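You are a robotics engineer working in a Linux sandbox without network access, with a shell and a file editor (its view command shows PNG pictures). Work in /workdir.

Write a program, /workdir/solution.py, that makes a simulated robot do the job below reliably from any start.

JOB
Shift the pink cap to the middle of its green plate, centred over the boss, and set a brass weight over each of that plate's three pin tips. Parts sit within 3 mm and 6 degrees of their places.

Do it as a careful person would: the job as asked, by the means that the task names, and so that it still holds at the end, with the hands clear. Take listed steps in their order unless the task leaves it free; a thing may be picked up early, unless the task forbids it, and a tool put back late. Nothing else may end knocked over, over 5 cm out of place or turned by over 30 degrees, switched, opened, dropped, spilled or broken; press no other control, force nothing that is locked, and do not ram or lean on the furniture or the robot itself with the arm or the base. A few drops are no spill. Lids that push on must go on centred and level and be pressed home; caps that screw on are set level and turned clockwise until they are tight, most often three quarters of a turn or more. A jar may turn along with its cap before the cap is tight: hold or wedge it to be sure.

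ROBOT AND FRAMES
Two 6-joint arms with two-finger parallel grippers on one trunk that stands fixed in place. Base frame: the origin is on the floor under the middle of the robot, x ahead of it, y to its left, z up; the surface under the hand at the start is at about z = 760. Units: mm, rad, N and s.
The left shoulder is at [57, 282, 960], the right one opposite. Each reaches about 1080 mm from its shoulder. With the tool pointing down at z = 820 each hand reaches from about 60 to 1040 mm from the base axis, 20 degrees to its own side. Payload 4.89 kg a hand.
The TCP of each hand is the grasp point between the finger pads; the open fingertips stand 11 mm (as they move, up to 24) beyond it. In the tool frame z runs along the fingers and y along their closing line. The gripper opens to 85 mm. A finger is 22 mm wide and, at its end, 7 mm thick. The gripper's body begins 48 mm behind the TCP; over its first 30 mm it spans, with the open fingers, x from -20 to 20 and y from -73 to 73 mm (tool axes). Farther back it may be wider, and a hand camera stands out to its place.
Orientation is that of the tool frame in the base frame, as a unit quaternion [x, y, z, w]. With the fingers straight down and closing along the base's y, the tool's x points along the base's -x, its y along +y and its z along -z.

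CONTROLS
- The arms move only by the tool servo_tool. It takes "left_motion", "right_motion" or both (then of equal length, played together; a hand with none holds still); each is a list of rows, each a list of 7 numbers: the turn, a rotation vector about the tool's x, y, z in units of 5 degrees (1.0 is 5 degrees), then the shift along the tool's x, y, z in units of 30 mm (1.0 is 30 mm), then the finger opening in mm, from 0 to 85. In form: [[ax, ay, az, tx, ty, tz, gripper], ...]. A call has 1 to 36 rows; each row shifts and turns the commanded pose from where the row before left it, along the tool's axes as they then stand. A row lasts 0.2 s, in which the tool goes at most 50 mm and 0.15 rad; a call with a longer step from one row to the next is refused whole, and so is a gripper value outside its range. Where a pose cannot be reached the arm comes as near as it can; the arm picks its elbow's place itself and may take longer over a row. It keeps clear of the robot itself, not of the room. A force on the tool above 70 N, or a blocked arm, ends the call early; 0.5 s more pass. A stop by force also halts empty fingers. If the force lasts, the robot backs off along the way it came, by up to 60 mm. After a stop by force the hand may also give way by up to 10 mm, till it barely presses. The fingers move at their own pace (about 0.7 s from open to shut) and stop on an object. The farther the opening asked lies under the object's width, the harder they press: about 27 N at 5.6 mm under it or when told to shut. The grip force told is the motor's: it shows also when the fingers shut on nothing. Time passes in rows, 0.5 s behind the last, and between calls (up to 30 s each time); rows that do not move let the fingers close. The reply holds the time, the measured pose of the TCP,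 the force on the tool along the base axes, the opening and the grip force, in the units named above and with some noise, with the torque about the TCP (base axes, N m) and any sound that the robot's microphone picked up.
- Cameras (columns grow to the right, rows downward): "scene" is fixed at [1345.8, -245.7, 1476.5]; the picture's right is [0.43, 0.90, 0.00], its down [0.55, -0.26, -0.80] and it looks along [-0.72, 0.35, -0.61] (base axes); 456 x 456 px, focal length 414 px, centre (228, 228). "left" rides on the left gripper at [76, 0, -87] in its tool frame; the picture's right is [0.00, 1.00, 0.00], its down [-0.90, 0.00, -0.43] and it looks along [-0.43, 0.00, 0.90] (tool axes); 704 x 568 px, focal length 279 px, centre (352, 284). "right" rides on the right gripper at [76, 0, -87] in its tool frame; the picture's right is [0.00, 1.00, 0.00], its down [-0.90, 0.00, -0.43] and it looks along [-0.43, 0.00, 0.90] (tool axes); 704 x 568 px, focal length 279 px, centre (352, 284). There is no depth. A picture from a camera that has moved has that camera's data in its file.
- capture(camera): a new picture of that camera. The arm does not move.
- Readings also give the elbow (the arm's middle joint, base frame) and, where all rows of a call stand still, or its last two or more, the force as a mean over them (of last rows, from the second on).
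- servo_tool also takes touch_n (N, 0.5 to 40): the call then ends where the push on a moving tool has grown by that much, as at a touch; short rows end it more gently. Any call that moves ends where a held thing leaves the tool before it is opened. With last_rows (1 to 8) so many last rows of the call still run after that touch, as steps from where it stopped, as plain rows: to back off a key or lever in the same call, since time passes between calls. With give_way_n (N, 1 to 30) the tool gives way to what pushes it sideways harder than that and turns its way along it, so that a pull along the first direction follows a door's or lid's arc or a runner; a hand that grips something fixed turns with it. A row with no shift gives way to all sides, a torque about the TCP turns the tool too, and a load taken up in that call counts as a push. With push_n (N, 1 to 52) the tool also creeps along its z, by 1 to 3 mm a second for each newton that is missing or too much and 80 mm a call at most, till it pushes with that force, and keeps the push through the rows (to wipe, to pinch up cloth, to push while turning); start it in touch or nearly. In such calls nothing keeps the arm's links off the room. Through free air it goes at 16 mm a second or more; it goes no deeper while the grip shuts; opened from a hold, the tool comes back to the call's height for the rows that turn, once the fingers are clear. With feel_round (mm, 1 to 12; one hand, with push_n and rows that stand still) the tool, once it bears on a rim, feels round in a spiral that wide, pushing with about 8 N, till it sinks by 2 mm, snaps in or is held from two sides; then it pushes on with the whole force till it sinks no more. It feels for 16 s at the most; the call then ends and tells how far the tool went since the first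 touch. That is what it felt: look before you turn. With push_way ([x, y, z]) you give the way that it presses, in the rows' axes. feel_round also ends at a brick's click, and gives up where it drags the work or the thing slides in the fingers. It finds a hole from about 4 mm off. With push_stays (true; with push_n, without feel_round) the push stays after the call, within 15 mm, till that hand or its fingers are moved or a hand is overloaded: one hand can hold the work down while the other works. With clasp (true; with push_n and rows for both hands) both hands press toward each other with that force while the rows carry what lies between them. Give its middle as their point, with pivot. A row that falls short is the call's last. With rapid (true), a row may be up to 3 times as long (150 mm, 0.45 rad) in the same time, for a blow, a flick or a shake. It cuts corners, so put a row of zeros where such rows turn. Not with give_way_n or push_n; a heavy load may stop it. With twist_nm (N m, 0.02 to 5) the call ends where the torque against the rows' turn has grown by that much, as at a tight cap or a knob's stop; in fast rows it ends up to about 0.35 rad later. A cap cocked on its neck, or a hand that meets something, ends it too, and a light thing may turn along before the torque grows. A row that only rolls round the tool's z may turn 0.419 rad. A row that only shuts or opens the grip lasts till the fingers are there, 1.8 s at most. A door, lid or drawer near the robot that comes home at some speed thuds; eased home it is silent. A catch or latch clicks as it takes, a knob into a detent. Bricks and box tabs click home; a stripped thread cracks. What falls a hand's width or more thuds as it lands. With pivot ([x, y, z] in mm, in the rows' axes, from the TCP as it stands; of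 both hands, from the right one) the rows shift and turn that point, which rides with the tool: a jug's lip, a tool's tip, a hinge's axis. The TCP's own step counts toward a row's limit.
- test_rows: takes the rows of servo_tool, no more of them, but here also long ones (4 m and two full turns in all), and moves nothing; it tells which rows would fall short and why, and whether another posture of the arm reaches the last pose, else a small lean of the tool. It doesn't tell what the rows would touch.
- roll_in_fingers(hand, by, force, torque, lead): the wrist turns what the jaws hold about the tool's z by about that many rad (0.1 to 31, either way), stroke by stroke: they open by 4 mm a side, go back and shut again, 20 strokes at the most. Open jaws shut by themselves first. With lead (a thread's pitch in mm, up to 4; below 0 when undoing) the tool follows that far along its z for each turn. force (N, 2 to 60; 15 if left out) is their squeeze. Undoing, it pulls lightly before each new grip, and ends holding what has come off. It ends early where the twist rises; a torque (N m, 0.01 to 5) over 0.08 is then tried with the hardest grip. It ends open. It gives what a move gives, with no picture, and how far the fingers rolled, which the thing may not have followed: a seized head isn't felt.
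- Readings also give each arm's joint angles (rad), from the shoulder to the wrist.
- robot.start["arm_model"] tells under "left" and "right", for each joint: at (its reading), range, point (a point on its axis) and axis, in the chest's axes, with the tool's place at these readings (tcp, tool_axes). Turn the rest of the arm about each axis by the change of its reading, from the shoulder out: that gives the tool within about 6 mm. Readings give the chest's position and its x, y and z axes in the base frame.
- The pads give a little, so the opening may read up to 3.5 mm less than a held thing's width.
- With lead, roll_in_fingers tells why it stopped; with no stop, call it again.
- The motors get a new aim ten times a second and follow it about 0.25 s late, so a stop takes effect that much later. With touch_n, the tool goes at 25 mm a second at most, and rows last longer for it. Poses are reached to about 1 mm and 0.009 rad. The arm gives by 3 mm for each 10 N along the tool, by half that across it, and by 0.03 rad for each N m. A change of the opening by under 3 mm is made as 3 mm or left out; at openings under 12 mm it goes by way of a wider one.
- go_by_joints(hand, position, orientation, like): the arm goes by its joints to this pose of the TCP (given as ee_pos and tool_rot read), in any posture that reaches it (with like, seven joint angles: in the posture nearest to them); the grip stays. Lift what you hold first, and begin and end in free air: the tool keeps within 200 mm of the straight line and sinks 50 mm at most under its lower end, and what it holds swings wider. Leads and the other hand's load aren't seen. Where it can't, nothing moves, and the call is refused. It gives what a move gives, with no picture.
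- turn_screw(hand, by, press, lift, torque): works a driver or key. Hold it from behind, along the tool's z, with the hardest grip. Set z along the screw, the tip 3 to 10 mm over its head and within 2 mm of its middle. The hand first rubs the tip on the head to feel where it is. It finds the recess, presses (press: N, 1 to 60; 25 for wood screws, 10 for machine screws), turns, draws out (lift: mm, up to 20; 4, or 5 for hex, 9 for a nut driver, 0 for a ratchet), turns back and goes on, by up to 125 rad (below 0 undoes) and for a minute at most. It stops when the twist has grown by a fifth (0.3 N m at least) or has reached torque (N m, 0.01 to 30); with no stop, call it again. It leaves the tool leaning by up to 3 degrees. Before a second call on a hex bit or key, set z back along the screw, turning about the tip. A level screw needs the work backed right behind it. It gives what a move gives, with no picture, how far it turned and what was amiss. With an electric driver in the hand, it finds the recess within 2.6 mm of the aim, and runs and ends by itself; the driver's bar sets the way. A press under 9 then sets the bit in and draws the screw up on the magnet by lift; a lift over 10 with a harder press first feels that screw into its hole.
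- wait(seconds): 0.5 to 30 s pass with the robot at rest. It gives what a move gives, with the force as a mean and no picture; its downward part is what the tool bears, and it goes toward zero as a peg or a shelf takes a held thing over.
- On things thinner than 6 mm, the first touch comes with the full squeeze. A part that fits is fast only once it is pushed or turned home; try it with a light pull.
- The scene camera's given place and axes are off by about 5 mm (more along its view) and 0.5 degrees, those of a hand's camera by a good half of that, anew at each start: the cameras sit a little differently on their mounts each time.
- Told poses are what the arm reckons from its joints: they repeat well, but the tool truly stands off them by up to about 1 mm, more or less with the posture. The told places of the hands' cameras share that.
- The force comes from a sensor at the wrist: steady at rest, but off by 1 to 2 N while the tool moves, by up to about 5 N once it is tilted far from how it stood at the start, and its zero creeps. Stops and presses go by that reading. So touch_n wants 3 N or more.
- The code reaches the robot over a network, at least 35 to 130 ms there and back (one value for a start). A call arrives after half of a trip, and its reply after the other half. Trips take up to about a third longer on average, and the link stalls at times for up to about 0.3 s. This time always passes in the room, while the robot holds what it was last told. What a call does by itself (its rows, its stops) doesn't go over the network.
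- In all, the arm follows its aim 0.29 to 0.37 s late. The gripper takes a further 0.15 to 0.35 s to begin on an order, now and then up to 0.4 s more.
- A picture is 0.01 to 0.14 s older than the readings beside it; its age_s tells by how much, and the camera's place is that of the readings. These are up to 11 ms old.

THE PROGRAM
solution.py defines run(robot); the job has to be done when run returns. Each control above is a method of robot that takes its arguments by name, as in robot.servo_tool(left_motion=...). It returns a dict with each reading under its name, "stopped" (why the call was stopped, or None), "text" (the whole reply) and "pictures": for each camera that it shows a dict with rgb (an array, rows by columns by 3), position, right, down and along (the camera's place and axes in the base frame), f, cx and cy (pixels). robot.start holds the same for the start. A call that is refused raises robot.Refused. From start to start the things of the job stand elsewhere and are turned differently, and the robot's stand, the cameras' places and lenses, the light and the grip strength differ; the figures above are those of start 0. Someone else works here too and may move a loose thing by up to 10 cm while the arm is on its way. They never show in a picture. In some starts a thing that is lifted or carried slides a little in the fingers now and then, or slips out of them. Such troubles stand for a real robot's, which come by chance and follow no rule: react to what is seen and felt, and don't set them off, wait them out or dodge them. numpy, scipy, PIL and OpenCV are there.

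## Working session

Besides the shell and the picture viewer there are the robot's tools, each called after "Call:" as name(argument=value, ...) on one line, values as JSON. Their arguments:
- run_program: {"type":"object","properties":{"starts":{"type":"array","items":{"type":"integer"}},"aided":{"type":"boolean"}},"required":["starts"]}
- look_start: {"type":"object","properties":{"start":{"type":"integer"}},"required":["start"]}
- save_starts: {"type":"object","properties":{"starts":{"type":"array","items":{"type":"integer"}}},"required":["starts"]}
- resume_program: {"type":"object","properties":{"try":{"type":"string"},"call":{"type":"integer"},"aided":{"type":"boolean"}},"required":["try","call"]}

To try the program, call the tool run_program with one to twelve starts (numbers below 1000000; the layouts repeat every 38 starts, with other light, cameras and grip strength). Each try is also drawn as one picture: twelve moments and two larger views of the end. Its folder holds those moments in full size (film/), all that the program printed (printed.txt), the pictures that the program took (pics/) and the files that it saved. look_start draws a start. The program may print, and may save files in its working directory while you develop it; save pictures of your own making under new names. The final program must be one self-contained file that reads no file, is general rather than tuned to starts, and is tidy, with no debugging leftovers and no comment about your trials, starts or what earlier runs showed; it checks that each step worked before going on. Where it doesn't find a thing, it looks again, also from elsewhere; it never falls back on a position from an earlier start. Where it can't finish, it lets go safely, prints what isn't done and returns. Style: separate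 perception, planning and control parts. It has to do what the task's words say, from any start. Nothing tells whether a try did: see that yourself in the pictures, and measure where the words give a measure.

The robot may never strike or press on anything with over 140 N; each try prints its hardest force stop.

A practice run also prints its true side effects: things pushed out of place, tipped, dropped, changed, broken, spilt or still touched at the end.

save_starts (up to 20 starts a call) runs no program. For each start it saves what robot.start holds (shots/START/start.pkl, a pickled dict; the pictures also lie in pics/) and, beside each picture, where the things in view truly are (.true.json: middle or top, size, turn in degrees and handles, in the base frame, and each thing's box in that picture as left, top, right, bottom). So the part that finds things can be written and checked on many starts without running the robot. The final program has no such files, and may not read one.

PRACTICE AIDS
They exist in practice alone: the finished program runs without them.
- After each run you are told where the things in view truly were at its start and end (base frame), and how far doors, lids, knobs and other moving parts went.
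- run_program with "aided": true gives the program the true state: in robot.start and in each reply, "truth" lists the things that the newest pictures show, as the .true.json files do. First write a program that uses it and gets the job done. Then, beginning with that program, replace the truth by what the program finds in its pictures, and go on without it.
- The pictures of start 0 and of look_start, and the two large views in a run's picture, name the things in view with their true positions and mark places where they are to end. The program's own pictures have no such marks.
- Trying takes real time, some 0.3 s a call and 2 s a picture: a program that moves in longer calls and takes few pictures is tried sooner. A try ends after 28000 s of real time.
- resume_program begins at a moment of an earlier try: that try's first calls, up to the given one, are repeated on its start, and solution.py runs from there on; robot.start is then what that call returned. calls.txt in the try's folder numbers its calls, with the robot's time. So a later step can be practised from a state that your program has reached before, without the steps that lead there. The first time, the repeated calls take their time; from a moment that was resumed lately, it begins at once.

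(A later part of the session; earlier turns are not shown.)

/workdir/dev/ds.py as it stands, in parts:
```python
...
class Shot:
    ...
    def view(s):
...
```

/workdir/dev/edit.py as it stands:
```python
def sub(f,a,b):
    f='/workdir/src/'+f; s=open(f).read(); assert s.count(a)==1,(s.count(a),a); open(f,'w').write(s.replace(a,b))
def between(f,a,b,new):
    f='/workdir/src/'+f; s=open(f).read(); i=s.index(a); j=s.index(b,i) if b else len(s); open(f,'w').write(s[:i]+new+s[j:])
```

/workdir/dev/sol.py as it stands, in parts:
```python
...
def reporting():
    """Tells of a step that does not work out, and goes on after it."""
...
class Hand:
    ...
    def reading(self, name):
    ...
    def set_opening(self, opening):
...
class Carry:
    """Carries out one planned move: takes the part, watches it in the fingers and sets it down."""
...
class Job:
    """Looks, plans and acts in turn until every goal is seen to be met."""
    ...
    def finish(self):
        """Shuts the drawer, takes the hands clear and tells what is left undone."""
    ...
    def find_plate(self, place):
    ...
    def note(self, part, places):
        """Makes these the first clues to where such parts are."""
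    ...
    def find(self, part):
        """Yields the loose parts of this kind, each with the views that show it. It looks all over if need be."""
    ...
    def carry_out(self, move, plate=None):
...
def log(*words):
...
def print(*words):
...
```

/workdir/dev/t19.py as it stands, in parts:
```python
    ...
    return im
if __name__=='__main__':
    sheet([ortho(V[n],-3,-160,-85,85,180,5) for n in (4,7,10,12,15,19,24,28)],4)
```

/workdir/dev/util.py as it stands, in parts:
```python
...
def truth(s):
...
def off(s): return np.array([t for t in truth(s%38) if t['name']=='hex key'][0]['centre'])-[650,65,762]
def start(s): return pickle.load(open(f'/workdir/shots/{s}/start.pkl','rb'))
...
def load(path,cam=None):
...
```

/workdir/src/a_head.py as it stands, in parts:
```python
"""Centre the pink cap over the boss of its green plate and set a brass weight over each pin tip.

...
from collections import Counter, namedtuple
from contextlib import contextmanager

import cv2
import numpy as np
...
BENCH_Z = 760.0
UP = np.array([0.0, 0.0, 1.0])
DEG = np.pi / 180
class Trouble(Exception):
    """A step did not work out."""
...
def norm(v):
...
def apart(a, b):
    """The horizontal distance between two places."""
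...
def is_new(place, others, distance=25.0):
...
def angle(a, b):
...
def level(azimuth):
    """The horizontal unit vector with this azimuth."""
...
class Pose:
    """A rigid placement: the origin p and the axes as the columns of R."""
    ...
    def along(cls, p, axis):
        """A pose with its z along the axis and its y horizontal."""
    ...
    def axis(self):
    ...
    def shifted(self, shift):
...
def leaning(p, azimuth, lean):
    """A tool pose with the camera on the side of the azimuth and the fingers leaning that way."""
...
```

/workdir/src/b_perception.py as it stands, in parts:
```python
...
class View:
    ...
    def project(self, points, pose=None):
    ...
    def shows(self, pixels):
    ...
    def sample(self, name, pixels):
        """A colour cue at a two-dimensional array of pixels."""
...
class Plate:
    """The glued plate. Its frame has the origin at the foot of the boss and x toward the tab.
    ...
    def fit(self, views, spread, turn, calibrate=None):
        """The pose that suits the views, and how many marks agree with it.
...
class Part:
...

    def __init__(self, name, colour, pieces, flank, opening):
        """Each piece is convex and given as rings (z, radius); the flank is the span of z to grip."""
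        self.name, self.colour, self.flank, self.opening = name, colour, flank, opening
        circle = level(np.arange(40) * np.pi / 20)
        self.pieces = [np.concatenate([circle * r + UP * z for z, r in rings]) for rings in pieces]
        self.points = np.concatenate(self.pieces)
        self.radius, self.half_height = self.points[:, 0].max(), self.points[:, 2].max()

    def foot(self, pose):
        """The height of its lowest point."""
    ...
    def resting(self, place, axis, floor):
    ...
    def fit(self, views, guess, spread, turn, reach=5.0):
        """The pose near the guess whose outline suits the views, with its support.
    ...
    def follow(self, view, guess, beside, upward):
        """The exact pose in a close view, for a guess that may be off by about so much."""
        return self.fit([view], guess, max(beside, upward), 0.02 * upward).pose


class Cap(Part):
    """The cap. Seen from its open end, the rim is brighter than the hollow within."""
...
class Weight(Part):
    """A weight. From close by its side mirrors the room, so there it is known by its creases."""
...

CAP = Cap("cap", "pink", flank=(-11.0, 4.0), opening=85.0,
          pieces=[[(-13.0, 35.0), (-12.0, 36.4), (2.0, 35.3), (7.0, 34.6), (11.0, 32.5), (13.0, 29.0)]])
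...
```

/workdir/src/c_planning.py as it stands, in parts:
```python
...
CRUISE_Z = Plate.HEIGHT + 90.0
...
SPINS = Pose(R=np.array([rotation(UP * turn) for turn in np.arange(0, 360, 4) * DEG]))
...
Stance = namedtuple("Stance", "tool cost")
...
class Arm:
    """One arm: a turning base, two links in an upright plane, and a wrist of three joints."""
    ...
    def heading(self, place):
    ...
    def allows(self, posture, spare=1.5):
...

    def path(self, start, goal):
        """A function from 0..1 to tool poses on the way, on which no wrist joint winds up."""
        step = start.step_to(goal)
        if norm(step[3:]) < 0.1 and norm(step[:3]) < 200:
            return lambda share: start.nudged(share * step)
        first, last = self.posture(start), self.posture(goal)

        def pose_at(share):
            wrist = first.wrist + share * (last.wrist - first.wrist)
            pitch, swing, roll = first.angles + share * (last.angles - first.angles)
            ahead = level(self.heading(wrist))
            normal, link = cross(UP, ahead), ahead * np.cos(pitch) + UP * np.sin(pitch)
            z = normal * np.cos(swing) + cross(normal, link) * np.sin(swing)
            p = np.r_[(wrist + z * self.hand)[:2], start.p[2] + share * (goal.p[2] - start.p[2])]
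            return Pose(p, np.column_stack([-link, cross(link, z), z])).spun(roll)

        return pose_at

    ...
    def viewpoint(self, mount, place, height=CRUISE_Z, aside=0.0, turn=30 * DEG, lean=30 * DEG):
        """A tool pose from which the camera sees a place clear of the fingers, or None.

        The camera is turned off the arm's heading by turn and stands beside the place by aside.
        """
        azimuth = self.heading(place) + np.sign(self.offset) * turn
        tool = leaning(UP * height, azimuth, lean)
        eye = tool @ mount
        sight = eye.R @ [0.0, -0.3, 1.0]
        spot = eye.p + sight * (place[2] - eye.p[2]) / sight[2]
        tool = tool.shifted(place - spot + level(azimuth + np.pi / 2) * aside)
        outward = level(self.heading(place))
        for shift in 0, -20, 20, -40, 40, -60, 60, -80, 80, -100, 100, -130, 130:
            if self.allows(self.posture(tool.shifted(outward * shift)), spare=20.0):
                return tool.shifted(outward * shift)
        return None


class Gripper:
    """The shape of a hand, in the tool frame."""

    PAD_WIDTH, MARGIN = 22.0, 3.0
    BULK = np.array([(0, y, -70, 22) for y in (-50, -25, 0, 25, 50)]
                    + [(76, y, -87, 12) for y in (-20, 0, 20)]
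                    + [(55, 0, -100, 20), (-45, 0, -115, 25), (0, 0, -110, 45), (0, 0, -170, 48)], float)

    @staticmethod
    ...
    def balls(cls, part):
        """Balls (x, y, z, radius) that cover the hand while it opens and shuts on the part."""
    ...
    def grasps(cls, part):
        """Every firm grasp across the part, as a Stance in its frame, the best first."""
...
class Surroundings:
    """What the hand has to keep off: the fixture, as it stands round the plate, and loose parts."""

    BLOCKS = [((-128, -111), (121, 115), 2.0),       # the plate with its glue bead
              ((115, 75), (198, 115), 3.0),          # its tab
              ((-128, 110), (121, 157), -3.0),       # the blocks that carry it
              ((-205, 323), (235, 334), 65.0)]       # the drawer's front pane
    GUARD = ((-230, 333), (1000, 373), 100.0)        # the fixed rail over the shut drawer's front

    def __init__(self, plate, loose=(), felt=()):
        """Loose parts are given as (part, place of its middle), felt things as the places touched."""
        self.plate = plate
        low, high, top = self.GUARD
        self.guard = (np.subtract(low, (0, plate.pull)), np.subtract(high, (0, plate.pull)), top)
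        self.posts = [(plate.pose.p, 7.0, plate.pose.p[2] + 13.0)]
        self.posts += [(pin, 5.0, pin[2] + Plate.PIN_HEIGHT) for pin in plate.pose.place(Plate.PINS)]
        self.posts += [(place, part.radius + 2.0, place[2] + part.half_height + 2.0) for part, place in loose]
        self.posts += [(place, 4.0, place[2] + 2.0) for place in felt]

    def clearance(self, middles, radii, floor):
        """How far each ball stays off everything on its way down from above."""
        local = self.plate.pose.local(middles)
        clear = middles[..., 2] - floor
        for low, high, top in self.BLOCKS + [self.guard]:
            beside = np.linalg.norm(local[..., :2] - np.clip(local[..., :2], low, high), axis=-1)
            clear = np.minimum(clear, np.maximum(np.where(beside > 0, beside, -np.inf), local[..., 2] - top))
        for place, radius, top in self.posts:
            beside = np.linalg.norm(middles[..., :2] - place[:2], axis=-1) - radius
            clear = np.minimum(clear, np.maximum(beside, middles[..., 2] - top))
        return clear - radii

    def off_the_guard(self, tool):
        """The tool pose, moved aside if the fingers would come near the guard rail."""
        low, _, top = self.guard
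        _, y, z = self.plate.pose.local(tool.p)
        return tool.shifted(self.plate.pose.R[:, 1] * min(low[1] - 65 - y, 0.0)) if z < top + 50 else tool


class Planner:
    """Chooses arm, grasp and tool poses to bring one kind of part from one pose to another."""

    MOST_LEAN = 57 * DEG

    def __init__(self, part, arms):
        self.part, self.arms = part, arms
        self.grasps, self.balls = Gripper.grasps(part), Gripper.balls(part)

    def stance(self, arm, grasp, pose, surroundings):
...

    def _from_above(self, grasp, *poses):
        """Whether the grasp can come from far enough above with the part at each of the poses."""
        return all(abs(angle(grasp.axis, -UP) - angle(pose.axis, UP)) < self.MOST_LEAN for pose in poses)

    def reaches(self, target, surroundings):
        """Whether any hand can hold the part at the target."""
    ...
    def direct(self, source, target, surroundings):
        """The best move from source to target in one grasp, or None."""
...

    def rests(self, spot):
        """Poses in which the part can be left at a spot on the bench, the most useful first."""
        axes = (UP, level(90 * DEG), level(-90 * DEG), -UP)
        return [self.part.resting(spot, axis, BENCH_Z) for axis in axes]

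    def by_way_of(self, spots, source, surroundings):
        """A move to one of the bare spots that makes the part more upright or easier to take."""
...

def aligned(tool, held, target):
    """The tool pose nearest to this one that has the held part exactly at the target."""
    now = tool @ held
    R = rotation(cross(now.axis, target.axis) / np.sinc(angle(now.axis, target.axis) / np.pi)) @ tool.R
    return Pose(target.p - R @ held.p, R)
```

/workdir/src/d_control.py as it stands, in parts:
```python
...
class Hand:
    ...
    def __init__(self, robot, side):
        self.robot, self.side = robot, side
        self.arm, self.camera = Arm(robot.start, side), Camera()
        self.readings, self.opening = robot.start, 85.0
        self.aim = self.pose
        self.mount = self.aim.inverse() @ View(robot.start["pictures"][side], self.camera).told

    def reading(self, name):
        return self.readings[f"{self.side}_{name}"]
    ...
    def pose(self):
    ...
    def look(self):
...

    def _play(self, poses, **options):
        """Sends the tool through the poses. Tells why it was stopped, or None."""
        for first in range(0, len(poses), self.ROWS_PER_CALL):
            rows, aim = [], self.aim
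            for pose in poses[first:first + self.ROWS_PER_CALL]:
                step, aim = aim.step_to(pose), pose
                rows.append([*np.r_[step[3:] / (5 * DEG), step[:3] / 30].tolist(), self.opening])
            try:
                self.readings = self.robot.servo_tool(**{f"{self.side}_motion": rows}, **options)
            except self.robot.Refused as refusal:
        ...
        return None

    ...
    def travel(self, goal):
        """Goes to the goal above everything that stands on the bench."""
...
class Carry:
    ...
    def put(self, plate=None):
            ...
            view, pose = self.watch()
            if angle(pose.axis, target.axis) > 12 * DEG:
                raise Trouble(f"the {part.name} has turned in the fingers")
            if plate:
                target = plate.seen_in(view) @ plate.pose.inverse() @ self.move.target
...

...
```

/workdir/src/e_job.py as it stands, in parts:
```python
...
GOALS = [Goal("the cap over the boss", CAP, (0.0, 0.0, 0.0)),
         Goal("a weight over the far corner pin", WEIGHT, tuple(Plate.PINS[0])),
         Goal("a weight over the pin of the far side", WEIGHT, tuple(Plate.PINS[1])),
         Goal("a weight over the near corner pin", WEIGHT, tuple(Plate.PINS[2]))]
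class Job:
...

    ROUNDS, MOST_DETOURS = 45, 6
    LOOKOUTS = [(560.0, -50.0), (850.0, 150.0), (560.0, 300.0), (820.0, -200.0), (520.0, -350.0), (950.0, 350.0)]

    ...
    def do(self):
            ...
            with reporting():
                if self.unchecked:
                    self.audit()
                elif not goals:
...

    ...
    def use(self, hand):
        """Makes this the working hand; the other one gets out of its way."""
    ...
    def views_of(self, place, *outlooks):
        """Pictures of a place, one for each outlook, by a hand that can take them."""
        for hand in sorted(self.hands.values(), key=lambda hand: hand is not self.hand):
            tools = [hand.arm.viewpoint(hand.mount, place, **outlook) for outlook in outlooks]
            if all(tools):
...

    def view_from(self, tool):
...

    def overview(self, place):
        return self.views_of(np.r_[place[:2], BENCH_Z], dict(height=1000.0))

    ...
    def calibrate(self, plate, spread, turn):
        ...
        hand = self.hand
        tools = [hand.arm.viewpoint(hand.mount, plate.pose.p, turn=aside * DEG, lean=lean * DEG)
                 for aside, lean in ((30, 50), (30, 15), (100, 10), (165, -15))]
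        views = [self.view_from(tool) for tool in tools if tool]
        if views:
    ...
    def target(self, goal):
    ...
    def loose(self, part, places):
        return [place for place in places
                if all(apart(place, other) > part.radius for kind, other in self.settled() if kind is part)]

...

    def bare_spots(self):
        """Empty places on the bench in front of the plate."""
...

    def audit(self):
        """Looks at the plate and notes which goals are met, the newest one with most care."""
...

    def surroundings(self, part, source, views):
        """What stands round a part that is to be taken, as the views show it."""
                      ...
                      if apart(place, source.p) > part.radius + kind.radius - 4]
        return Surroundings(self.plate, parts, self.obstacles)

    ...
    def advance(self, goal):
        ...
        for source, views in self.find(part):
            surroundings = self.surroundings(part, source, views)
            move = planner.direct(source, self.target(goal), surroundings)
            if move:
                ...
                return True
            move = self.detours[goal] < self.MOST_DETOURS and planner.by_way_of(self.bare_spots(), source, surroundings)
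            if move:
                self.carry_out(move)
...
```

View /tmp/a.png

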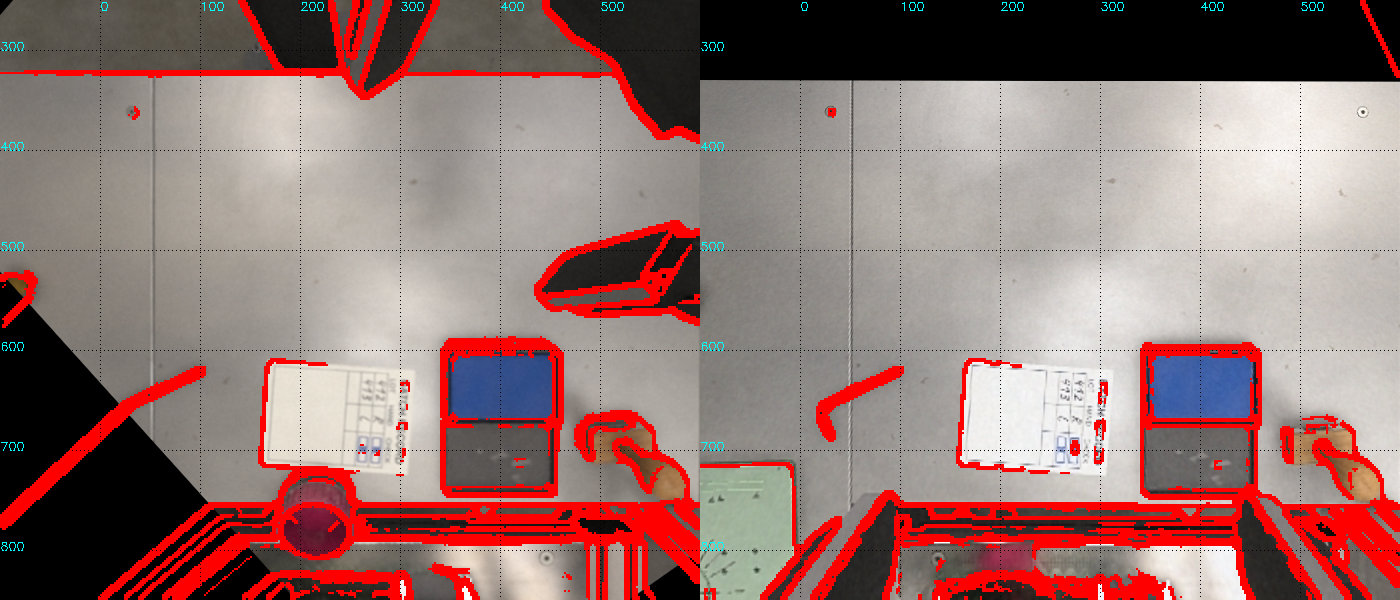

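```bash
cd /workdir; rm -rf dev/src_v3; cp -r src dev/src_v3; cd dev; cat > e1.py <<'E'
from edit import *
# ---- perception
sub('b_perception.py','''    def __init__(self, name, colour, pieces, flank, opening):
        """Each piece is convex and given as rings (z, radius); the flank is the span of z to grip."""
        self.name, self.colour, self.flank, self.opening = name, colour, flank, opening
''','''    def __init__(self, name, colour, pieces, flank, opening, tilts):
        """Each piece is convex and given as rings (z, radius); the flank is the span of z to grip.

        The tilts (degrees from upright) are those at which it may be set down on the bench.
        """
        self.name, self.colour, self.flank, self.opening, self.tilts = name, colour, flank, opening, tilts
''')
sub('b_perception.py','''        """The exact pose in a close view, for a guess that may be off by about so much."""
        return self.fit([view], guess, max(beside, upward), 0.02 * upward).pose
''','''        """The exact place in a close view, for a guess that may be off by about so much."""
        return self.fit([view], guess, max(beside, upward), 0.002).pose
''')
between('b_perception.py','CAP = Cap(',None,'''CAP = Cap("cap", "pink", flank=(-11.0, 4.0), opening=85.0, tilts=(0, 60, 180),
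          pieces=[[(-13.0, 35.0), (-12.0, 36.4), (2.0, 35.3), (7.0, 34.6), (11.0, 32.5), (13.0, 29.0)]])
WEIGHT = Weight("weight", "brass", flank=(-4.5, 13.5), opening=46.0, tilts=(0, 90, 180),
                pieces=[[(-6.0, 11.0), (-5.0, 11.9), (13.7, 11.9), (15.0, 10.8)], [(-15.0, 7.2), (-6.0, 7.2)]])


def is_bare(view, spot, part, pose):
    """Whether the view shows plain bench all round a spot, with nothing on it but the part at this pose."""
    xs, ys = np.arange(-80, 81, 2.0), np.arange(-130, 131, 2.0)
    pixels = view.project(spot + np.stack(np.meshgrid(xs, ys, [0.0]), -1)[:, :, 0])
    light = cv2.medianBlur(view.sample("light", pixels), 5)
    edges = cv2.morphologyEx(light, cv2.MORPH_GRADIENT, np.ones((3, 3))) > 0.15
    middle, radius = cv2.minEnclosingCircle(view.project(pose.place(part.points)).astype(np.float32))
    edges &= np.linalg.norm(pixels - middle, axis=-1) > radius + 15
    return bool(view.shows(pixels).all() and edges.sum() < 12)


''')
# ---- planning
between('c_planning.py','''        azimuth = self.heading(place) + np.sign(self.offset) * turn''','''class Gripper:''','''        azimuth = self.heading(place) + np.sign(self.offset) * turn
        compromises = [(shift, less) for shift in range(-140, 141, 20) for less in (0, 15, 30, 45)]
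        for shift, less in sorted(compromises, key=lambda pair: abs(pair[0]) + 3 * pair[1]):
            tool = leaning(UP * height, azimuth, lean - less * DEG)
            eye = tool @ mount
            sight = eye.R @ [0.0, -0.3, 1.0]
            spot = eye.p + sight * (place[2] - eye.p[2]) / sight[2]
            tool = tool.shifted(place - spot + level(azimuth + np.pi / 2) * aside + level(self.heading(place)) * shift)
            if self.allows(self.posture(tool), spare=20.0):
                return tool
        return None


''')
sub('c_planning.py','''    def path(self, start, goal):''','''    def within_reach(self, tool):
        """The tool pose, drawn in toward the base if the arm would fall short of it."""
        posture = self.posture(tool)
        return tool.shifted(level(self.heading(posture.wrist)) * min(posture.slack - 1.0, 0.0))

    def path(self, start, goal):''')
between('c_planning.py','''    GUARD = ((-230''','''    def _from_above''','''    GUARD = ((-230, 333), (1000, 373), 100.0)        # the fixed rail over the shut drawer's front
    WORK_AREA = ((-700, -590), (220, 333))           # beyond it stand tall things and controls
    CLUTTER = 12.0                                   # allowed for on bench that was not seen to be bare

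    def __init__(self, plate, loose=(), felt=(), bare=()):
        """Loose parts are given as (part, place of its middle), felt things as the places touched."""
        self.plate, self.bare = plate, bare
        self.shut = plate.pose @ Pose((0.0, -plate.pull, 0.0))
        low, high, top = self.GUARD
        self.guard = (np.subtract(low, (0, plate.pull)), np.subtract(high, (0, plate.pull)), top)
        self.posts = [(plate.pose.p, 7.0, plate.pose.p[2] + 13.0)]
        self.posts += [(pin, 5.0, pin[2] + Plate.PIN_HEIGHT) for pin in plate.pose.place(Plate.PINS)]
        self.posts += [(place, part.radius + 2.0, place[2] + part.half_height + 2.0) for part, place in loose]
        self.posts += [(place, 4.0, place[2] + 2.0) for place in felt]

    def clearance(self, middles, radii, part, pose):
        """How far each ball stays off everything on its way down to the part at this pose."""
        lowest = np.where(radii > 0, BENCH_Z + self.CLUTTER * is_new(pose.p, self.bare), BENCH_Z - 4)
        clear = middles[..., 2] - np.maximum(part.foot(pose), lowest)
        local = self.plate.pose.local(middles)
        for low, high, top in self.BLOCKS + [self.guard]:
            beside = np.linalg.norm(local[..., :2] - np.clip(local[..., :2], low, high), axis=-1)
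            clear = np.minimum(clear, np.maximum(np.where(beside > 0, beside, -np.inf), local[..., 2] - top))
        for place, radius, top in self.posts:
            beside = np.linalg.norm(middles[..., :2] - place[:2], axis=-1) - radius
            clear = np.minimum(clear, np.maximum(beside, middles[..., 2] - top))
        return clear - radii

    def in_work_area(self, place):
        local = self.shut.local(place)[:2]
        return bool((local == np.clip(local, *self.WORK_AREA)).all())

    def kept_in(self, tool):
        """The tool pose, moved aside if the hand would come low over either end of the work area."""
        (_, right), (_, left) = self.WORK_AREA
        _, y, z = self.shut.local(tool.p)
        return tool.shifted(self.shut.R[:, 1] * (np.clip(y, right, left - 65) - y)) if z < 150 else tool


class Planner:
    """Chooses arm, grasp and tool poses to bring one kind of part from one pose to another."""

    MOST_LEAN = 72 * DEG

    def __init__(self, part, arms):
        self.part, self.arms = part, arms
        self.grasps, self.balls = Gripper.grasps(part), Gripper.balls(part)

    def stance(self, arm, grasp, pose, surroundings):
        """The best tool pose for this grasp of the part at this pose, or None."""
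        tools = pose @ SPINS @ grasp
        lean, skew = np.arccos(np.clip(-tools.axis[:, 2], -1, 1)), abs(tools.R[:, 2, 1])
        usable = (lean < self.MOST_LEAN) & (skew < 0.26)
        if not usable.any():
            return None
        posture = arm.posture(tools)
        usable &= arm.allows(posture) & arm.allows(arm.posture(tools.shifted(UP * (CRUISE_Z - tools.p[:, 2:]))))
        k = np.flatnonzero(usable)
        if not len(k):
            return None
        middles = np.concatenate([self.balls[:, :3] @ tools.R[k].transpose(0, 2, 1) + tools.p[k, None],
                                  posture.wrist[k, None], posture.joint[k, None], posture.forearm[k, None]], 1)
        radii = np.r_[self.balls[:, 3], 62.0, 62.0, 42.0]
        clear = surroundings.clearance(middles, radii, self.part, pose)
        least, bulk = clear.min(1), clear[:, radii > 0].min(1)
        roll = posture.angles[2, k] * np.sign(arm.offset)
        cost = (np.maximum(6 - least, 0) + 0.05 * np.maximum(12 - least, 0) + 0.02 * np.maximum(50 - bulk, 0)
                + 0.15 * np.maximum(25 - posture.slack[k], 0) + 6 * skew[k]
                + 0.6 * abs(lean[k] - 15 * DEG) + 0.15 * abs(roll - 2.6))
        cost[(least < 2.5) | (bulk < 8)] = np.inf
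        best = cost.argmin()
        return Stance(Pose(tools.p[k[best]], tools.R[k[best]]), cost[best]) if np.isfinite(cost[best]) else None

''')
between('c_planning.py','''    def rests(self, spot):''','''def aligned''','''    def detour(self, source, surroundings):
        """A move to a bare spot that leaves the part more upright or easier to take, or None.

        No grasp turns the cap right over, but set on its rim past its balance it settles on its mouth.
        """
        for tilt in np.multiply(self.part.tilts, DEG):
            spots = [spot for spot in surroundings.bare
                     if tilt < angle(source.axis, UP) - 20 * DEG or is_new(spot, [source.p])]
            azimuths = np.multiply((120, -120, 90, -90) if np.sin(tilt) > 0.1 else (0,), DEG)
            for spot, azimuth in product(spots, azimuths):
                rest = self.part.resting(spot, UP * np.cos(tilt) + level(azimuth) * np.sin(tilt), BENCH_Z)
                move = self.direct(source, rest, surroundings)
                if move:
                    return move
        return None


''')
sub('a_head.py','from contextlib import contextmanager\n','from contextlib import contextmanager\nfrom itertools import product\n')
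# ---- control
sub('d_control.py','''        self.readings, self.opening = robot.start, 85.0
''','''        self.readings, self.opening, self.blocked = robot.start, 85.0, []
''')
sub('d_control.py','''            for pose in poses[first:first + self.ROWS_PER_CALL]:
''','''            for pose in map(self.arm.within_reach, poses[first:first + self.ROWS_PER_CALL]):
''')
sub('d_control.py','''            self.aim = self.pose
        if stopped or''','''            self.aim = self.pose
        if stopped and "held thing" not in stopped:
            self.blocked.append(goals[-1].p)
        if stopped or''')
sub('d_control.py','''            if angle(pose.axis, target.axis) > 12 * DEG:
                raise Trouble(f"the {part.name} has turned in the fingers")
''','')
# ---- job
sub('e_job.py','ROUNDS, MOST_DETOURS = 45, 6','ROUNDS, MOST_DETOURS, MOST_BLOCKS = 45, 8, 3')
sub('e_job.py','''                if self.unchecked:
                    self.audit()''','''                if sum(len(hand.blocked) for hand in self.hands.values()) > self.MOST_BLOCKS:
                    return
                elif self.unchecked:
                    self.audit()''')
between('e_job.py','''            tools = [hand.arm.viewpoint(hand.mount, place, **outlook) for outlook in outlooks]''','''    def overview''','''            tools = [self.viewpoint(hand, place, **outlook) for outlook in outlooks]
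            if all(tools):
                self.use(hand)
                return [hand.look_from(tool) for tool in tools]
        return []

    def viewpoint(self, hand, place, **outlook):
        """A tool pose from which to see a place, or None. A way that was blocked is not tried again."""
        tool = hand.arm.viewpoint(hand.mount, place, **outlook)
        if tool and self.plate:
            tool = Surroundings(self.plate).kept_in(tool)
        return tool if tool and is_new(tool.p, hand.blocked, 60.0) else None

''')
sub('e_job.py','''        tools = [hand.arm.viewpoint(hand.mount, plate.pose.p, turn=aside * DEG, lean=lean * DEG)
                 for aside, lean in ((30, 50), (30, 15), (100, 10), (165, -15))]
        views = [self.view_from(tool) for tool in tools if tool]''','''        tools = [self.viewpoint(hand, plate.pose.p, turn=aside * DEG, lean=lean * DEG)
                 for aside, lean in ((30, 50), (30, 15), (100, 10), (165, -15))]
        views = [hand.look_from(tool) for tool in tools if tool]''')
sub('d_control.py','''    def _play(self''','''    def look_from(self, tool):
        self.travel(tool)
        return self.look()

    def _play(self''')
sub('e_job.py','''        return [place for place in places
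                if all(''','''        """Those of the places that lie in the work area and are not taken by a settled part."""
        return [place for place in filter(Surroundings(self.plate).in_work_area, places)
                if all(''')
between('e_job.py','    def bare_spots(self):','    def audit','''    def bare_spots(self, part, source):
        """Places on the bench that are empty but for this part: where it lies, or in front of the plate."""
        spots = [self.plate.pose.place([x, y, BENCH_Z - Plate.HEIGHT])
                 for x in (-470, -520) for y in (0, -70, 70, -140, 140)]
        views = self.views_of(spots[0], dict(height=1000.0, lean=20 * DEG))
        spots = [np.r_[source.p[:2], BENCH_Z]] * (abs(part.foot(source) - BENCH_Z) < 3) + spots
        return [spot for spot in spots if any(is_bare(view, spot, part, source) for view in views)][:4]

''')
sub('e_job.py','''    def surroundings(self, part, source, views):''','''    def surroundings(self, part, source, views, bare=()):''')
sub('e_job.py','return Surroundings(self.plate, parts, self.obstacles)','return Surroundings(self.plate, parts, self.obstacles, bare)')
sub('e_job.py','''            surroundings = self.surroundings(part, source, views)
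            move = planner.direct(source, self.target(goal), surroundings)''','''            move = planner.direct(source, self.target(goal), self.surroundings(part, source, views))''')
sub('e_job.py','''            move = self.detours[goal] < self.MOST_DETOURS and planner.by_way_of(self.bare_spots(), source, surroundings)
''','''            if self.detours[goal] < self.MOST_DETOURS:
                move = planner.detour(source, self.surroundings(part, source, views, self.bare_spots(part, source)))
''')
E
python e1.py && sh build.sh && cat > t9.py <<'E'
from util import *
import sys
P={p:Planner(p,[]) for p in (CAP,WEIGHT)}
def d(T): return (round(np.degrees(np.arctan2(T.R[1,0],T.R[0,0]))),round(np.degrees(np.arcsin(T.R[2,0]))))
def one(s):
    st=start(s); arms=[Arm(st,h) for h in ('left','right')]; pl=Plate(Pose(np.array([981.5,224.5,802])+off(s)))
    ws=[np.array(t['centre']) for t in truth(s) if t['name']=='brass weight']; cap=[t for t in truth(s) if t['name']=='pink cap'][0]
    done=[]; out=f'{s} '
    for g,src in zip(GOALS,[Pose.along(cap['centre'],UP if cap['tilt']<90 else -UP)]+[Pose(w) for w in ws]):
        p=P[g.part]; p.arms=arms; tg=pl.pose@Pose(g.place+UP*g.part.half_height)
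        L=done+[(WEIGHT,w) for w in ws if apart(w,src.p)>1]
        if not p.reaches(tg,Surroundings(pl,L)): out+='| DRAWER '; continue
        for k in range(4):
            t=time.time(); m=p.direct(src,tg,Surroundings(pl,L)) or p.detour(src,Surroundings(pl,L,(),[pl.pose.place([-470,y,-42]) for y in (0,-70,70)]))
            if not m: out+='| none '; break
            out+=f"| {g.part.name[0]}{m.arm.side[0]} {m.cost:.1f} t{np.degrees(angle(m.target.axis,UP)):.0f} {d(m.pick)}{d(m.put)} s{m.arm.posture(m.put).slack:.0f} "
            if m.target is tg: break
            src=m.target if m.target.axis[2]<.3 else g.part.resting(m.target.p,UP,BENCH_Z)
        done.append((g.part,tg.p))
    return out.replace(', ',',')
if __name__=='__main__':
    from multiprocessing import Pool
    for o in Pool(os.cpu_count()).imap(one,list(map(int,sys.argv[1:])) or range(38)): print(o)
E
nproc; time OMP_NUM_THREADS=1 python t9.py
```

```text
2
0 | cl 5.3 t0 (-40,15)(-32,15) s35 | wl 2.9 t0 (-52,50)(-28,50) s27 | wl 1.8 t0 (-88,40)(-32,40) s27 | wl 0.8 t0 (-60,0)(-40,0) s62 
1 | cl 3.7 t0 (-60,0)(-32,0) s86 | wl 1.4 t0 (-64,15)(-36,15) s31 | wl 1.4 t0 (-56,15)(-28,15) s56 | wl 0.8 t0 (-60,0)(-40,0) s173 
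2 | cl 5.3 t0 (-40,15)(-28,15) s25 | wl 4.6 t0 (-64,50)(-28,50) s13 | wl 2.1 t0 (-72,40)(-20,40) s26 | wl 0.8 t0 (-68,0)(-44,0) s44 
3 | cl 3.7 t0 (-44,0)(-32,0) s36 | wl 1.7 t0 (-64,25)(-20,25) s26 | wl 1.4 t0 (-60,20)(-28,20) s25 | wl 0.8 t0 (-68,0)(-40,0) s125 
4 | cl 6.6 t0 (-36,35)(-40,35) s25 | DRAWER | DRAWER | wl 1.4 t0 (-60,15)(-44,15) s41 
5 | cl 4.9 t0 (-40,10)(-40,10) s36 | wl 1.8 t0 (-72,40)(-28,40) s25 | wl 1.7 t0 (-64,30)(-40,30) s25 | wl 0.8 t0 (-80,0)(-48,0) s68 
6 | cl 3.7 t0 (-48,0)(-44,0) s29 | wl 1.7 t0 (-80,35)(-48,35) s30 | wl 1.4 t0 (-76,20)(-40,20) s27 | wl 0.8 t0 (-80,0)(-52,0) s87 
7 | cl 3.7 t0 (-48,0)(-40,0) s47 | wl 1.6 t0 (-68,25)(-32,25) s25 | wl 1.4 t0 (-48,20)(-40,20) s40 | wl 0.8 t0 (-80,0)(-52,0) s112 
8 | cl 6.7 t0 (-48,25)(-44,25) s26 | wr 10.0 t0 (76,55)(32,55) s2 | wl 4.2 t0 (-80,50)(-28,50) s18 | wl 1.4 t0 (-72,15)(-48,15) s63 
9 | cl 3.7 t0 (-40,0)(-40,0) s62 | wl 1.5 t0 (-72,20)(-24,20) s25 | wl 1.4 t0 (-68,15)(-36,15) s34 | wl 0.8 t0 (-64,0)(-48,0) s135 
10 | cl 1.2 t180 (-32,5)(-32,5) s479 | cl 4.6 t60 (-60,-50)(120,70) s200 | cl 5.0 t0 (-32,10)(-20,10) s25 | wl 2.0 t0 (-52,45)(-32,45) s27 | wl 2.0 t0 (-60,35)(-24,35) s25 | wl 0.8 t0 (-56,0)(-40,0) s77 
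11 | cl 3.7 t0 (-44,0)(-40,0) s63 | wl 1.5 t0 (-72,20)(-28,20) s25 | wl 1.4 t0 (-68,15)(-36,15) s36 | wl 0.8 t0 (-76,0)(-48,0) s135 
12 | cl 3.7 t0 (-68,0)(-40,0) s63 | wl 1.4 t0 (-72,20)(-32,20) s26 | wl 1.4 t0 (-68,15)(-36,15) s37 | wl 0.8 t0 (-80,0)(-48,0) s135 
13 | cl 1.2 t180 (-92,-15)(-56,-15) s324 | cl 4.6 t60 (-76,-50)(120,70) s104 | cl 5.7 t0 (-48,20)(-40,20) s26 | wl 7.4 t0 (-72,55)(-32,55) s3 | wl 2.4 t0 (-56,45)(-24,45) s25 | wl 0.9 t0 (-72,0)(-48,0) s25 
14 | cl 4.8 t0 (-124,5)(-36,5) s32 | wl 1.7 t0 (-76,35)(-36,35) s25 | wl 1.8 t0 (-52,25)(-32,25) s27 | wl 0.8 t0 (-52,0)(-44,0) s89 
15 | cl 1.1 t180 (-44,15)(-48,15) s455 | cl 4.6 t60 (-76,-50)(120,70) s104 | cl 5.7 t0 (-48,20)(-40,20) s26 | wl 7.4 t0 (-76,55)(-32,55) s3 | wl 2.1 t0 (-72,45)(-24,45) s25 | wl 0.9 t0 (-72,0)(-48,0) s25 
16 | cl 5.3 t0 (-36,10)(-24,10) s25 | wl 2.3 t0 (-144,45)(-32,45) s27 | wl 2.0 t0 (-72,35)(-24,35) s26 | wl 0.8 t0 (-56,0)(-40,0) s77 
17 | cl 3.7 t0 (-40,0)(-36,0) s75 | wl 1.4 t0 (-60,20)(-40,20) s36 | wl 1.4 t0 (-68,15)(-32,15) s45 | wl 0.8 t0 (-64,0)(-44,0) s155 
18 | cl 3.7 t0 (-36,0)(-36,0) s27 | wl 1.7 t0 (-68,30)(-32,30) s27 | wl 1.7 t0 (-68,25)(-32,25) s33 | wl 0.8 t0 (-60,0)(-44,0) s109 
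19 | cl 1.6 t180 (-88,0)(-56,0) s471 | cl 4.6 t60 (-84,-50)(120,70) s176 | cl 3.7 t0 (-56,0)(-40,0) s47 | wl 1.6 t0 (-60,25)(-32,25) s25 | wl 1.4 t0 (-76,15)(-32,15) s26 | wl 0.8 t0 (-80,0)(-52,0) s112 
20 | cl 3.7 t0 (-36,0)(-32,0) s36 | wl 1.6 t0 (-64,25)(-20,25) s26 | wl 1.4 t0 (-64,20)(-28,20) s25 | wl 0.8 t0 (-48,0)(-40,0) s125 
21 | cl 3.7 t0 (-48,0)(-40,0) s47 | wl 1.6 t0 (-68,25)(-32,25) s25 | wl 1.4 t0 (-84,20)(-40,20) s40 | wl 0.8 t0 (-72,0)(-52,0) s112 
22 | cl 5.3 t0 (-44,10)(-40,10) s36 | wl 2.2 t0 (-80,40)(-28,40) s25 | wl 1.8 t0 (-72,30)(-40,30) s26 | wl 0.8 t0 (-68,0)(-48,0) s68 
23 | cl 4.3 t0 (-32,0)(-32,0) s86 | wl 1.4 t0 (-64,15)(-36,15) s31 | wl 1.4 t0 (-64,15)(-28,15) s54 | wl 0.8 t0 (-60,0)(-40,0) s173 
24 | cl 6.7 t0 (-32,25)(-20,25) s25 | DRAWER | wl 6.0 t0 (-56,50)(-16,50) s5 | wl 1.1 t0 (-60,5)(-40,5) s32 
25 | cl 3.7 t0 (-36,0)(-36,0) s76 | wl 1.4 t0 (-72,20)(-40,20) s36 | wl 1.4 t0 (-68,15)(-32,15) s47 | wl 0.8 t0 (-64,0)(-44,0) s155 
26 | cl 1.3 t180 (-32,20)(-92,20) s495 | cl 4.6 t60 (-88,-50)(120,70) s137 | cl 3.7 t0 (-60,0)(-44,0) s29 | wl 1.7 t0 (-72,35)(-48,35) s30 | wl 1.4 t0 (-72,20)(-40,20) s26 | wl 1.0 t0 (-80,5)(-52,5) s105 
27 | cl 3.7 t0 (-48,0)(-44,0) s29 | wl 2.0 t0 (-76,35)(-48,35) s30 | wl 1.4 t0 (-72,20)(-40,20) s27 | wl 0.8 t0 (-76,0)(-52,0) s87 
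28 | cl 3.7 t0 (-36,0)(-32,0) s86 | wl 1.4 t0 (-40,15)(-36,15) s31 | wl 1.4 t0 (-68,10)(-32,10) s28 | wl 0.8 t0 (-52,0)(-40,0) s173 
29 | cl 3.7 t0 (-32,0)(-32,0) s36 | wl 1.7 t0 (-68,25)(-20,25) s26 | wl 1.4 t0 (-56,20)(-24,20) s25 | wl 0.8 t0 (-48,0)(-40,0) s125 
30 | cl 3.7 t0 (-52,0)(-44,0) s29 | wl 1.7 t0 (-76,35)(-48,35) s29 | wl 1.4 t0 (-72,20)(-40,20) s26 | wl 0.8 t0 (-84,0)(-52,0) s87 
31 | cl 3.7 t0 (-36,0)(-32,0) s86 | wl 1.4 t0 (-64,15)(-36,15) s31 | wl 1.4 t0 (-68,15)(-28,15) s54 | wl 0.8 t0 (-64,0)(-40,0) s173 
32 | cl 3.7 t0 (-40,0)(-32,0) s86 | wl 1.4 t0 (-68,15)(-36,15) s31 | wl 1.4 t0 (-64,10)(-32,10) s28 | wl 0.8 t0 (-68,0)(-40,0) s173 
33 | cl 1.3 t180 (-28,-5)(-48,-5) s479 | cl 4.6 t60 (-76,-50)(120,70) s213 | cl 3.9 t0 (-48,0)(-40,0) s59 | wl 1.4 t0 (-72,20)(-32,20) s26 | wl 1.4 t0 (-76,15)(-36,15) s34 | wl 0.8 t0 (-68,0)(-48,0) s135 
34 | cl 1.2 t180 (-36,5)(-32,5) s479 | cl 4.6 t60 (-60,-50)(120,70) s200 | cl 4.9 t0 (-32,10)(-24,10) s25 | wl 2.0 t0 (-52,45)(-32,45) s27 | wl 2.0 t0 (-64,35)(-24,35) s26 | wl 0.8 t0 (-64,0)(-40,0) s77 
35 | cl 5.6 t0 (-40,5)(-36,5) s31 | wl 2.0 t0 (-68,35)(-36,35) s26 | wl 1.6 t0 (-84,25)(-32,25) s25 | wl 0.8 t0 (-76,0)(-44,0) s90 
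36 | cl 1.2 t180 (-72,-15)(-48,-15) s461 | cl 4.6 t60 (-72,-50)(120,70) s249 | cl 4.9 t0 (-44,-10)(-36,-10) s37 | wl 1.4 t0 (-68,20)(-40,20) s36 | wl 1.4 t0 (-68,15)(-32,15) s45 | wl 0.8 t0 (-64,0)(-44,0) s155 
37 | cl 1.2 t180 (-92,-15)(-52,-15) s434 | cl 4.6 t60 (-76,-50)(120,70) s213 | cl 3.9 t0 (-48,0)(-40,0) s59 | wl 1.5 t0 (-64,20)(-28,20) s25 | wl 1.4 t0 (-72,15)(-36,15) s35 | wl 0.8 t0 (-72,0)(-48,0) s135 
real	3m15.983s
user	5m16.320s
sys	0m0.411s
```

```bash
cd /workdir; cat > dev/x4.py <<'E'


def run(robot):
    job = Job(robot); job.find_plate(job.clues[CAP][0]); planner = job.planners[CAP]; planner.arms = [job.hands["left"].arm]
    def cap():
        return [(t["centre"], t["tilt"]) for t in robot.capture(camera="left")["truth"] if t["name"] == "pink cap"]
    release = Carry.release
    def spy(self):
        log("  before", cap(), self.hand.reading("contact_force"))
        self.hand.set_opening(85)
        log("  after", cap(), self.hand.reading("contact_force"))
        release(self)
    Carry.release = spy
    taus = [60, 65, 70, 75]
    for _ in range(12):
        with reporting():
            source, views = next(job.find(CAP))
            if not taus: break
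            CAP.tilts = (115,) if source.axis[2] > 0.5 else (taus[0], 180)
            move = planner.detour(source, job.surroundings(CAP, source, views, job.bare_spots(CAP, source)))
            if not move:
                log("no move"); break
            if 0.1 < move.target.axis[2] < 0.9:
                log("TAU", taus.pop(0))
            job.carry_out(move); job.note(CAP, [move.target.p])
    job.finish()
E
cat dev/sol.py dev/x4.py dev/hook.py > solution.py
```

```text
(no output)
```

Call:
run_program(starts=[15,36], aided=true)

```text
start 15: the program crashed; ended at 37 s after 17 calls; force stops 0; side effects: none; picture: runs/017_start15/film.png
truly, at the start (base frame, mm): pink cap middle [756.0, 116.0, 773.0], turned -94.0 degrees; brass weight middle [534.0, -179.0, 775.0], turned 91.0 degrees; brass weight middle [649.0, -155.0, 775.0], turned -146.0 degrees; brass weight middle [597.0, -196.0, 775.0], turned 73.0 degrees; ink pad middle [665.0, 295.0, 768.0], turned -90.0 degrees; batch card middle [665.0, 135.0, 760.0], its own corners [[608.0, 65.0, 760.0], [712.0, 57.0, 760.0], [723.0, 205.0, 760.0], [618.0, 212.0, 760.0]], 100% lying open; sponge middle [660.0, -420.0, 776.0]; rubber stamp middle [685.0, 410.0, 799.0], turned -85.0 degrees; hex key middle [650.0, -35.0, 762.0], turned -65.0 degrees; sample cup middle [710.0, -610.0, 793.0], turned -90.0 degrees; bench scale tare button middle [801.0, -546.0, 779.0], slid to -0.0 (shut 0.0, open 2.0); blank left-hand green plate middle [873.0, -211.0, 767.0], turned -88.0 degrees; glued left-hand green plate middle [1017.0, 126.0, 805.0], turned -90.0 degrees
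truly, at the end (base frame, mm): pink cap middle [756.0, 116.0, 773.0], turned -94.0 degrees; brass weight middle [534.0, -179.0, 775.0], turned 91.0 degrees; brass weight middle [649.0, -155.0, 775.0], turned -146.0 degrees; brass weight middle [597.0, -196.0, 775.0], turned 73.0 degrees; ink pad middle [665.0, 295.0, 768.0], turned -90.0 degrees; batch card middle [665.0, 135.0, 760.0], its own corners [[608.0, 65.0, 760.0], [712.0, 57.0, 760.0], [723.0, 205.0, 760.0], [618.0, 212.0, 760.0]], 100% lying open; rubber stamp middle [685.0, 410.0, 799.0], turned -85.0 degrees; hex key middle [650.0, -35.0, 762.0], turned -65.0 degrees
truly, parts that move: bench scale tare button slides from 0 (shut) to 2 (open) mm: -0 at the start, -0 to -0 on the way, -0 at the end; short fixture drawer slides from 0 (shut) to 420 (open) mm: 0 at the start, 0 to 0 on the way, 0 at the end
Traceback (most recent call last):
  File "solution.py", line 1462, in run
    _run(spy)
    ~~~~^^^^^
  File "solution.py", line 1433, in run
    move = planner.detour(source, job.surroundings(CAP, source, views, job.bare_spots(CAP, source)))
                                                                       ~~~~~~~~~~~~~~^^^^^^^^^^^^^
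  File "solution.py", line 1280, in bare_spots
    spots = [np.r_[source.p[:2], BENCH_Z]] * (abs(part.foot(source) - BENCH_Z) < 3) + spots
            ~~~~~~~~~~~~~~~~~~~~~~~~~~~~~~~^~~~~~~~~~~~~~~~~~~~~~~~~~~~~~~~~~~~~~~~
TypeError: can't multiply sequence by non-int of type 'numpy.bool'

start 36: the program crashed; ended at 39 s after 17 calls; force stops 0; side effects: none; picture: runs/017_start36/film.png
truly, at the start (base frame, mm): pink cap middle [797.0, 42.0, 773.0], turned -1.0 degrees; brass weight middle [499.0, -102.0, 775.0], turned 113.0 degrees; brass weight middle [421.0, -58.0, 775.0], turned 108.0 degrees; brass weight middle [403.0, 23.0, 775.0], turned -86.0 degrees; batch card middle [565.0, 235.0, 760.0], its own corners [[508.0, 165.0, 760.0], [612.0, 157.0, 760.0], [623.0, 305.0, 760.0], [518.0, 312.0, 760.0]], 100% lying open; ink pad middle [565.0, 395.0, 768.0], turned -90.0 degrees; sponge middle [560.0, -320.0, 776.0]; rubber stamp middle [585.0, 510.0, 799.0], turned -85.0 degrees; glued left-hand green plate middle [917.0, 226.0, 805.0], turned -90.0 degrees; blank left-hand green plate middle [773.0, -111.0, 767.0], turned -88.0 degrees; hex key middle [550.0, 65.0, 762.0], turned -65.0 degrees; short fixture drawer middle [891.0, 355.0, 750.0], slid to 0.0 (shut 0.0, open 420.0); bench scale tare button middle [701.0, -446.0, 779.0], slid to -0.0 (shut 0.0, open 2.0); sample cup middle [610.0, -510.0, 793.0], turned -90.0 degrees; bench scale middle [800.0, -375.0, 769.0], turned -90.0 degrees
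truly, at the end (base frame, mm): pink cap middle [797.0, 42.0, 773.0], turned -1.0 degrees; brass weight middle [499.0, -102.0, 775.0], turned 113.0 degrees; brass weight middle [421.0, -58.0, 775.0], turned 108.0 degrees; brass weight middle [403.0, 23.0, 775.0], turned -86.0 degrees; batch card middle [565.0, 235.0, 760.0], its own corners [[508.0, 165.0, 760.0], [612.0, 157.0, 760.0], [623.0, 305.0, 760.0], [518.0, 312.0, 760.0]], 100% lying open; ink pad middle [565.0, 395.0, 768.0], turned -90.0 degrees; hex key middle [550.0, 65.0, 762.0], turned -65.0 degrees; scrap tin middle [535.0, -685.0, 785.0], turned -90.0 degrees; rubber stamp middle [585.0, 510.0, 799.0], turned -85.0 degrees; mixing stick middle [633.0, -700.0, 831.0], turned -90.0 degrees; sample cup middle [610.0, -510.0, 793.0], turned -90.0 degrees; sample cup middle [650.0, -595.0, 793.0], turned -90.0 degrees; stick pot middle [650.0, -700.0, 797.0], turned -90.0 degrees
truly, parts that move: short fixture drawer slides from 0 (shut) to 420 (open) mm: 0 at the start, 0 to 0 on the way, 0 at the end; bench scale tare button slides from 0 (shut) to 2 (open) mm: -0 at the start, -0 to -0 on the way, -0 at the end
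Traceback (most recent call last):
  File "solution.py", line 1462, in run
    _run(spy)
    ~~~~^^^^^
  File "solution.py", line 1433, in run
    move = planner.detour(source, job.surroundings(CAP, source, views, job.bare_spots(CAP, source)))
                                                                       ~~~~~~~~~~~~~~^^^^^^^^^^^^^
  File "solution.py", line 1280, in bare_spots
    spots = [np.r_[source.p[:2], BENCH_Z]] * (abs(part.foot(source) - BENCH_Z) < 3) + spots
            ~~~~~~~~~~~~~~~~~~~~~~~~~~~~~~~^~~~~~~~~~~~~~~~~~~~~~~~~~~~~~~~~~~~~~~~
TypeError: can't multiply sequence by non-int of type 'numpy.bool'
```

```bash
cd /workdir/dev; python - <<'E'
from edit import *
sub('e_job.py','''        spots = [np.r_[source.p[:2], BENCH_Z]] * (abs(part.foot(source) - BENCH_Z) < 3) + spots
''','''        if abs(part.foot(source) - BENCH_Z) < 3:
            spots.insert(0, np.r_[source.p[:2], BENCH_Z])
''')
E
sh build.sh; python - <<'E'
from util import *
v=load('/workdir/runs/016_start167/pics/022_left.png'); pl=Pose(np.array([981.5,224.5,802])+off(15))
print([is_bare(v,pl.place([x,y,-42]),CAP,Pose((756,116,773))) for x in (-470,-520) for y in (0,-70,70,-140,140)])
E
cd ..; cat dev/sol.py dev/x4.py dev/hook.py > solution.py
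```

```text
[True, True, False, False, False, True, True, True, True, False]
```

Call:
run_program(starts=[15,36], aided=true)

```text
start 15: the program ran to its end; ended at 139 s after 58 calls; force stops 0; side effects: none; picture: runs/018_start15/film.png
truly, at the start (base frame, mm): pink cap middle [756.0, 116.0, 773.0], turned -94.0 degrees; brass weight middle [534.0, -179.0, 775.0], turned 91.0 degrees; brass weight middle [649.0, -155.0, 775.0], turned -146.0 degrees; brass weight middle [597.0, -196.0, 775.0], turned 73.0 degrees; ink pad middle [665.0, 295.0, 768.0], turned -90.0 degrees; batch card middle [665.0, 135.0, 760.0], its own corners [[608.0, 65.0, 760.0], [712.0, 57.0, 760.0], [723.0, 205.0, 760.0], [618.0, 212.0, 760.0]], 100% lying open; sponge middle [660.0, -420.0, 776.0]; rubber stamp middle [685.0, 410.0, 799.0], turned -85.0 degrees; hex key middle [650.0, -35.0, 762.0], turned -65.0 degrees; sample cup middle [710.0, -610.0, 793.0], turned -90.0 degrees; bench scale tare button middle [801.0, -546.0, 779.0], slid to -0.0 (shut 0.0, open 2.0); blank left-hand green plate middle [873.0, -211.0, 767.0], turned -88.0 degrees; glued left-hand green plate middle [1017.0, 126.0, 805.0], turned -90.0 degrees
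truly, at the end (base frame, mm): pink cap middle [530.0, 26.0, 773.0], turned -24.0 degrees; brass weight middle [534.0, -179.0, 775.0], turned 91.0 degrees; brass weight middle [649.0, -155.0, 775.0], turned -146.0 degrees; brass weight middle [597.0, -196.0, 775.0], turned 73.0 degrees
truly, parts that move: bench scale tare button slides from 0 (shut) to 2 (open) mm: -0 at the start, -0 to -0 on the way, -0 at the end; short fixture drawer slides from 0 (shut) to 420 (open) mm: 0 at the start, 0 to 0 on the way, 0 at the end
Trouble: stopped in row 6 (left hand): the held thing left the tool; the commanded pose is now the measured on
Not done: the cap over the boss; a weight over the far corner pin; a weight over the pin of the far side; a we

start 36: the program ran to its end; ended at 380 s after 178 calls; force stops 0; side effects: none; picture: runs/018_start36/film.png
truly, at the start (base frame, mm): pink cap middle [797.0, 42.0, 773.0], turned -1.0 degrees; brass weight middle [499.0, -102.0, 775.0], turned 113.0 degrees; brass weight middle [421.0, -58.0, 775.0], turned 108.0 degrees; brass weight middle [403.0, 23.0, 775.0], turned -86.0 degrees; batch card middle [565.0, 235.0, 760.0], its own corners [[508.0, 165.0, 760.0], [612.0, 157.0, 760.0], [623.0, 305.0, 760.0], [518.0, 312.0, 760.0]], 100% lying open; ink pad middle [565.0, 395.0, 768.0], turned -90.0 degrees; sponge middle [560.0, -320.0, 776.0]; rubber stamp middle [585.0, 510.0, 799.0], turned -85.0 degrees; glued left-hand green plate middle [917.0, 226.0, 805.0], turned -90.0 degrees; blank left-hand green plate middle [773.0, -111.0, 767.0], turned -88.0 degrees; hex key middle [550.0, 65.0, 762.0], turned -65.0 degrees; short fixture drawer middle [891.0, 355.0, 750.0], slid to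 0.0 (shut 0.0, open 420.0); bench scale tare button middle [701.0, -446.0, 779.0], slid to -0.0 (shut 0.0, open 2.0); sample cup middle [610.0, -510.0, 793.0], turned -90.0 degrees; bench scale middle [800.0, -375.0, 769.0], turned -90.0 degrees
truly, at the end (base frame, mm): pink cap middle [315.0, 319.0, 773.0], turned -73.0 degrees; brass weight middle [499.0, -102.0, 775.0], turned 113.0 degrees; brass weight middle [421.0, -58.0, 775.0], turned 108.0 degrees; brass weight middle [403.0, 22.0, 775.0], turned -86.0 degrees; scrap tin middle [535.0, -685.0, 785.0], turned -90.0 degrees; mixing stick middle [633.0, -700.0, 831.0], turned -90.0 degrees; rubber stamp middle [585.0, 510.0, 799.0], turned -85.0 degrees; sample cup middle [610.0, -510.0, 793.0], turned -90.0 degrees; sample cup middle [650.0, -595.0, 793.0], turned -90.0 degrees; stick pot middle [650.0, -700.0, 797.0], turned -90.0 degrees; ink pad middle [565.0, 395.0, 768.0], turned -90.0 degrees
truly, parts that move: short fixture drawer slides from 0 (shut) to 420 (open) mm: 0 at the start, 0 to 0 on the way, 0 at the end; bench scale tare button slides from 0 (shut) to 2 (open) mm: -0 at the start, -0 to -0 on the way, -0 at the end
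Trouble: the fingers met something on their way down to the cap.
Not done: the cap over the boss; a weight over the far corner pin; a weight over the pin of the far side; a we
```

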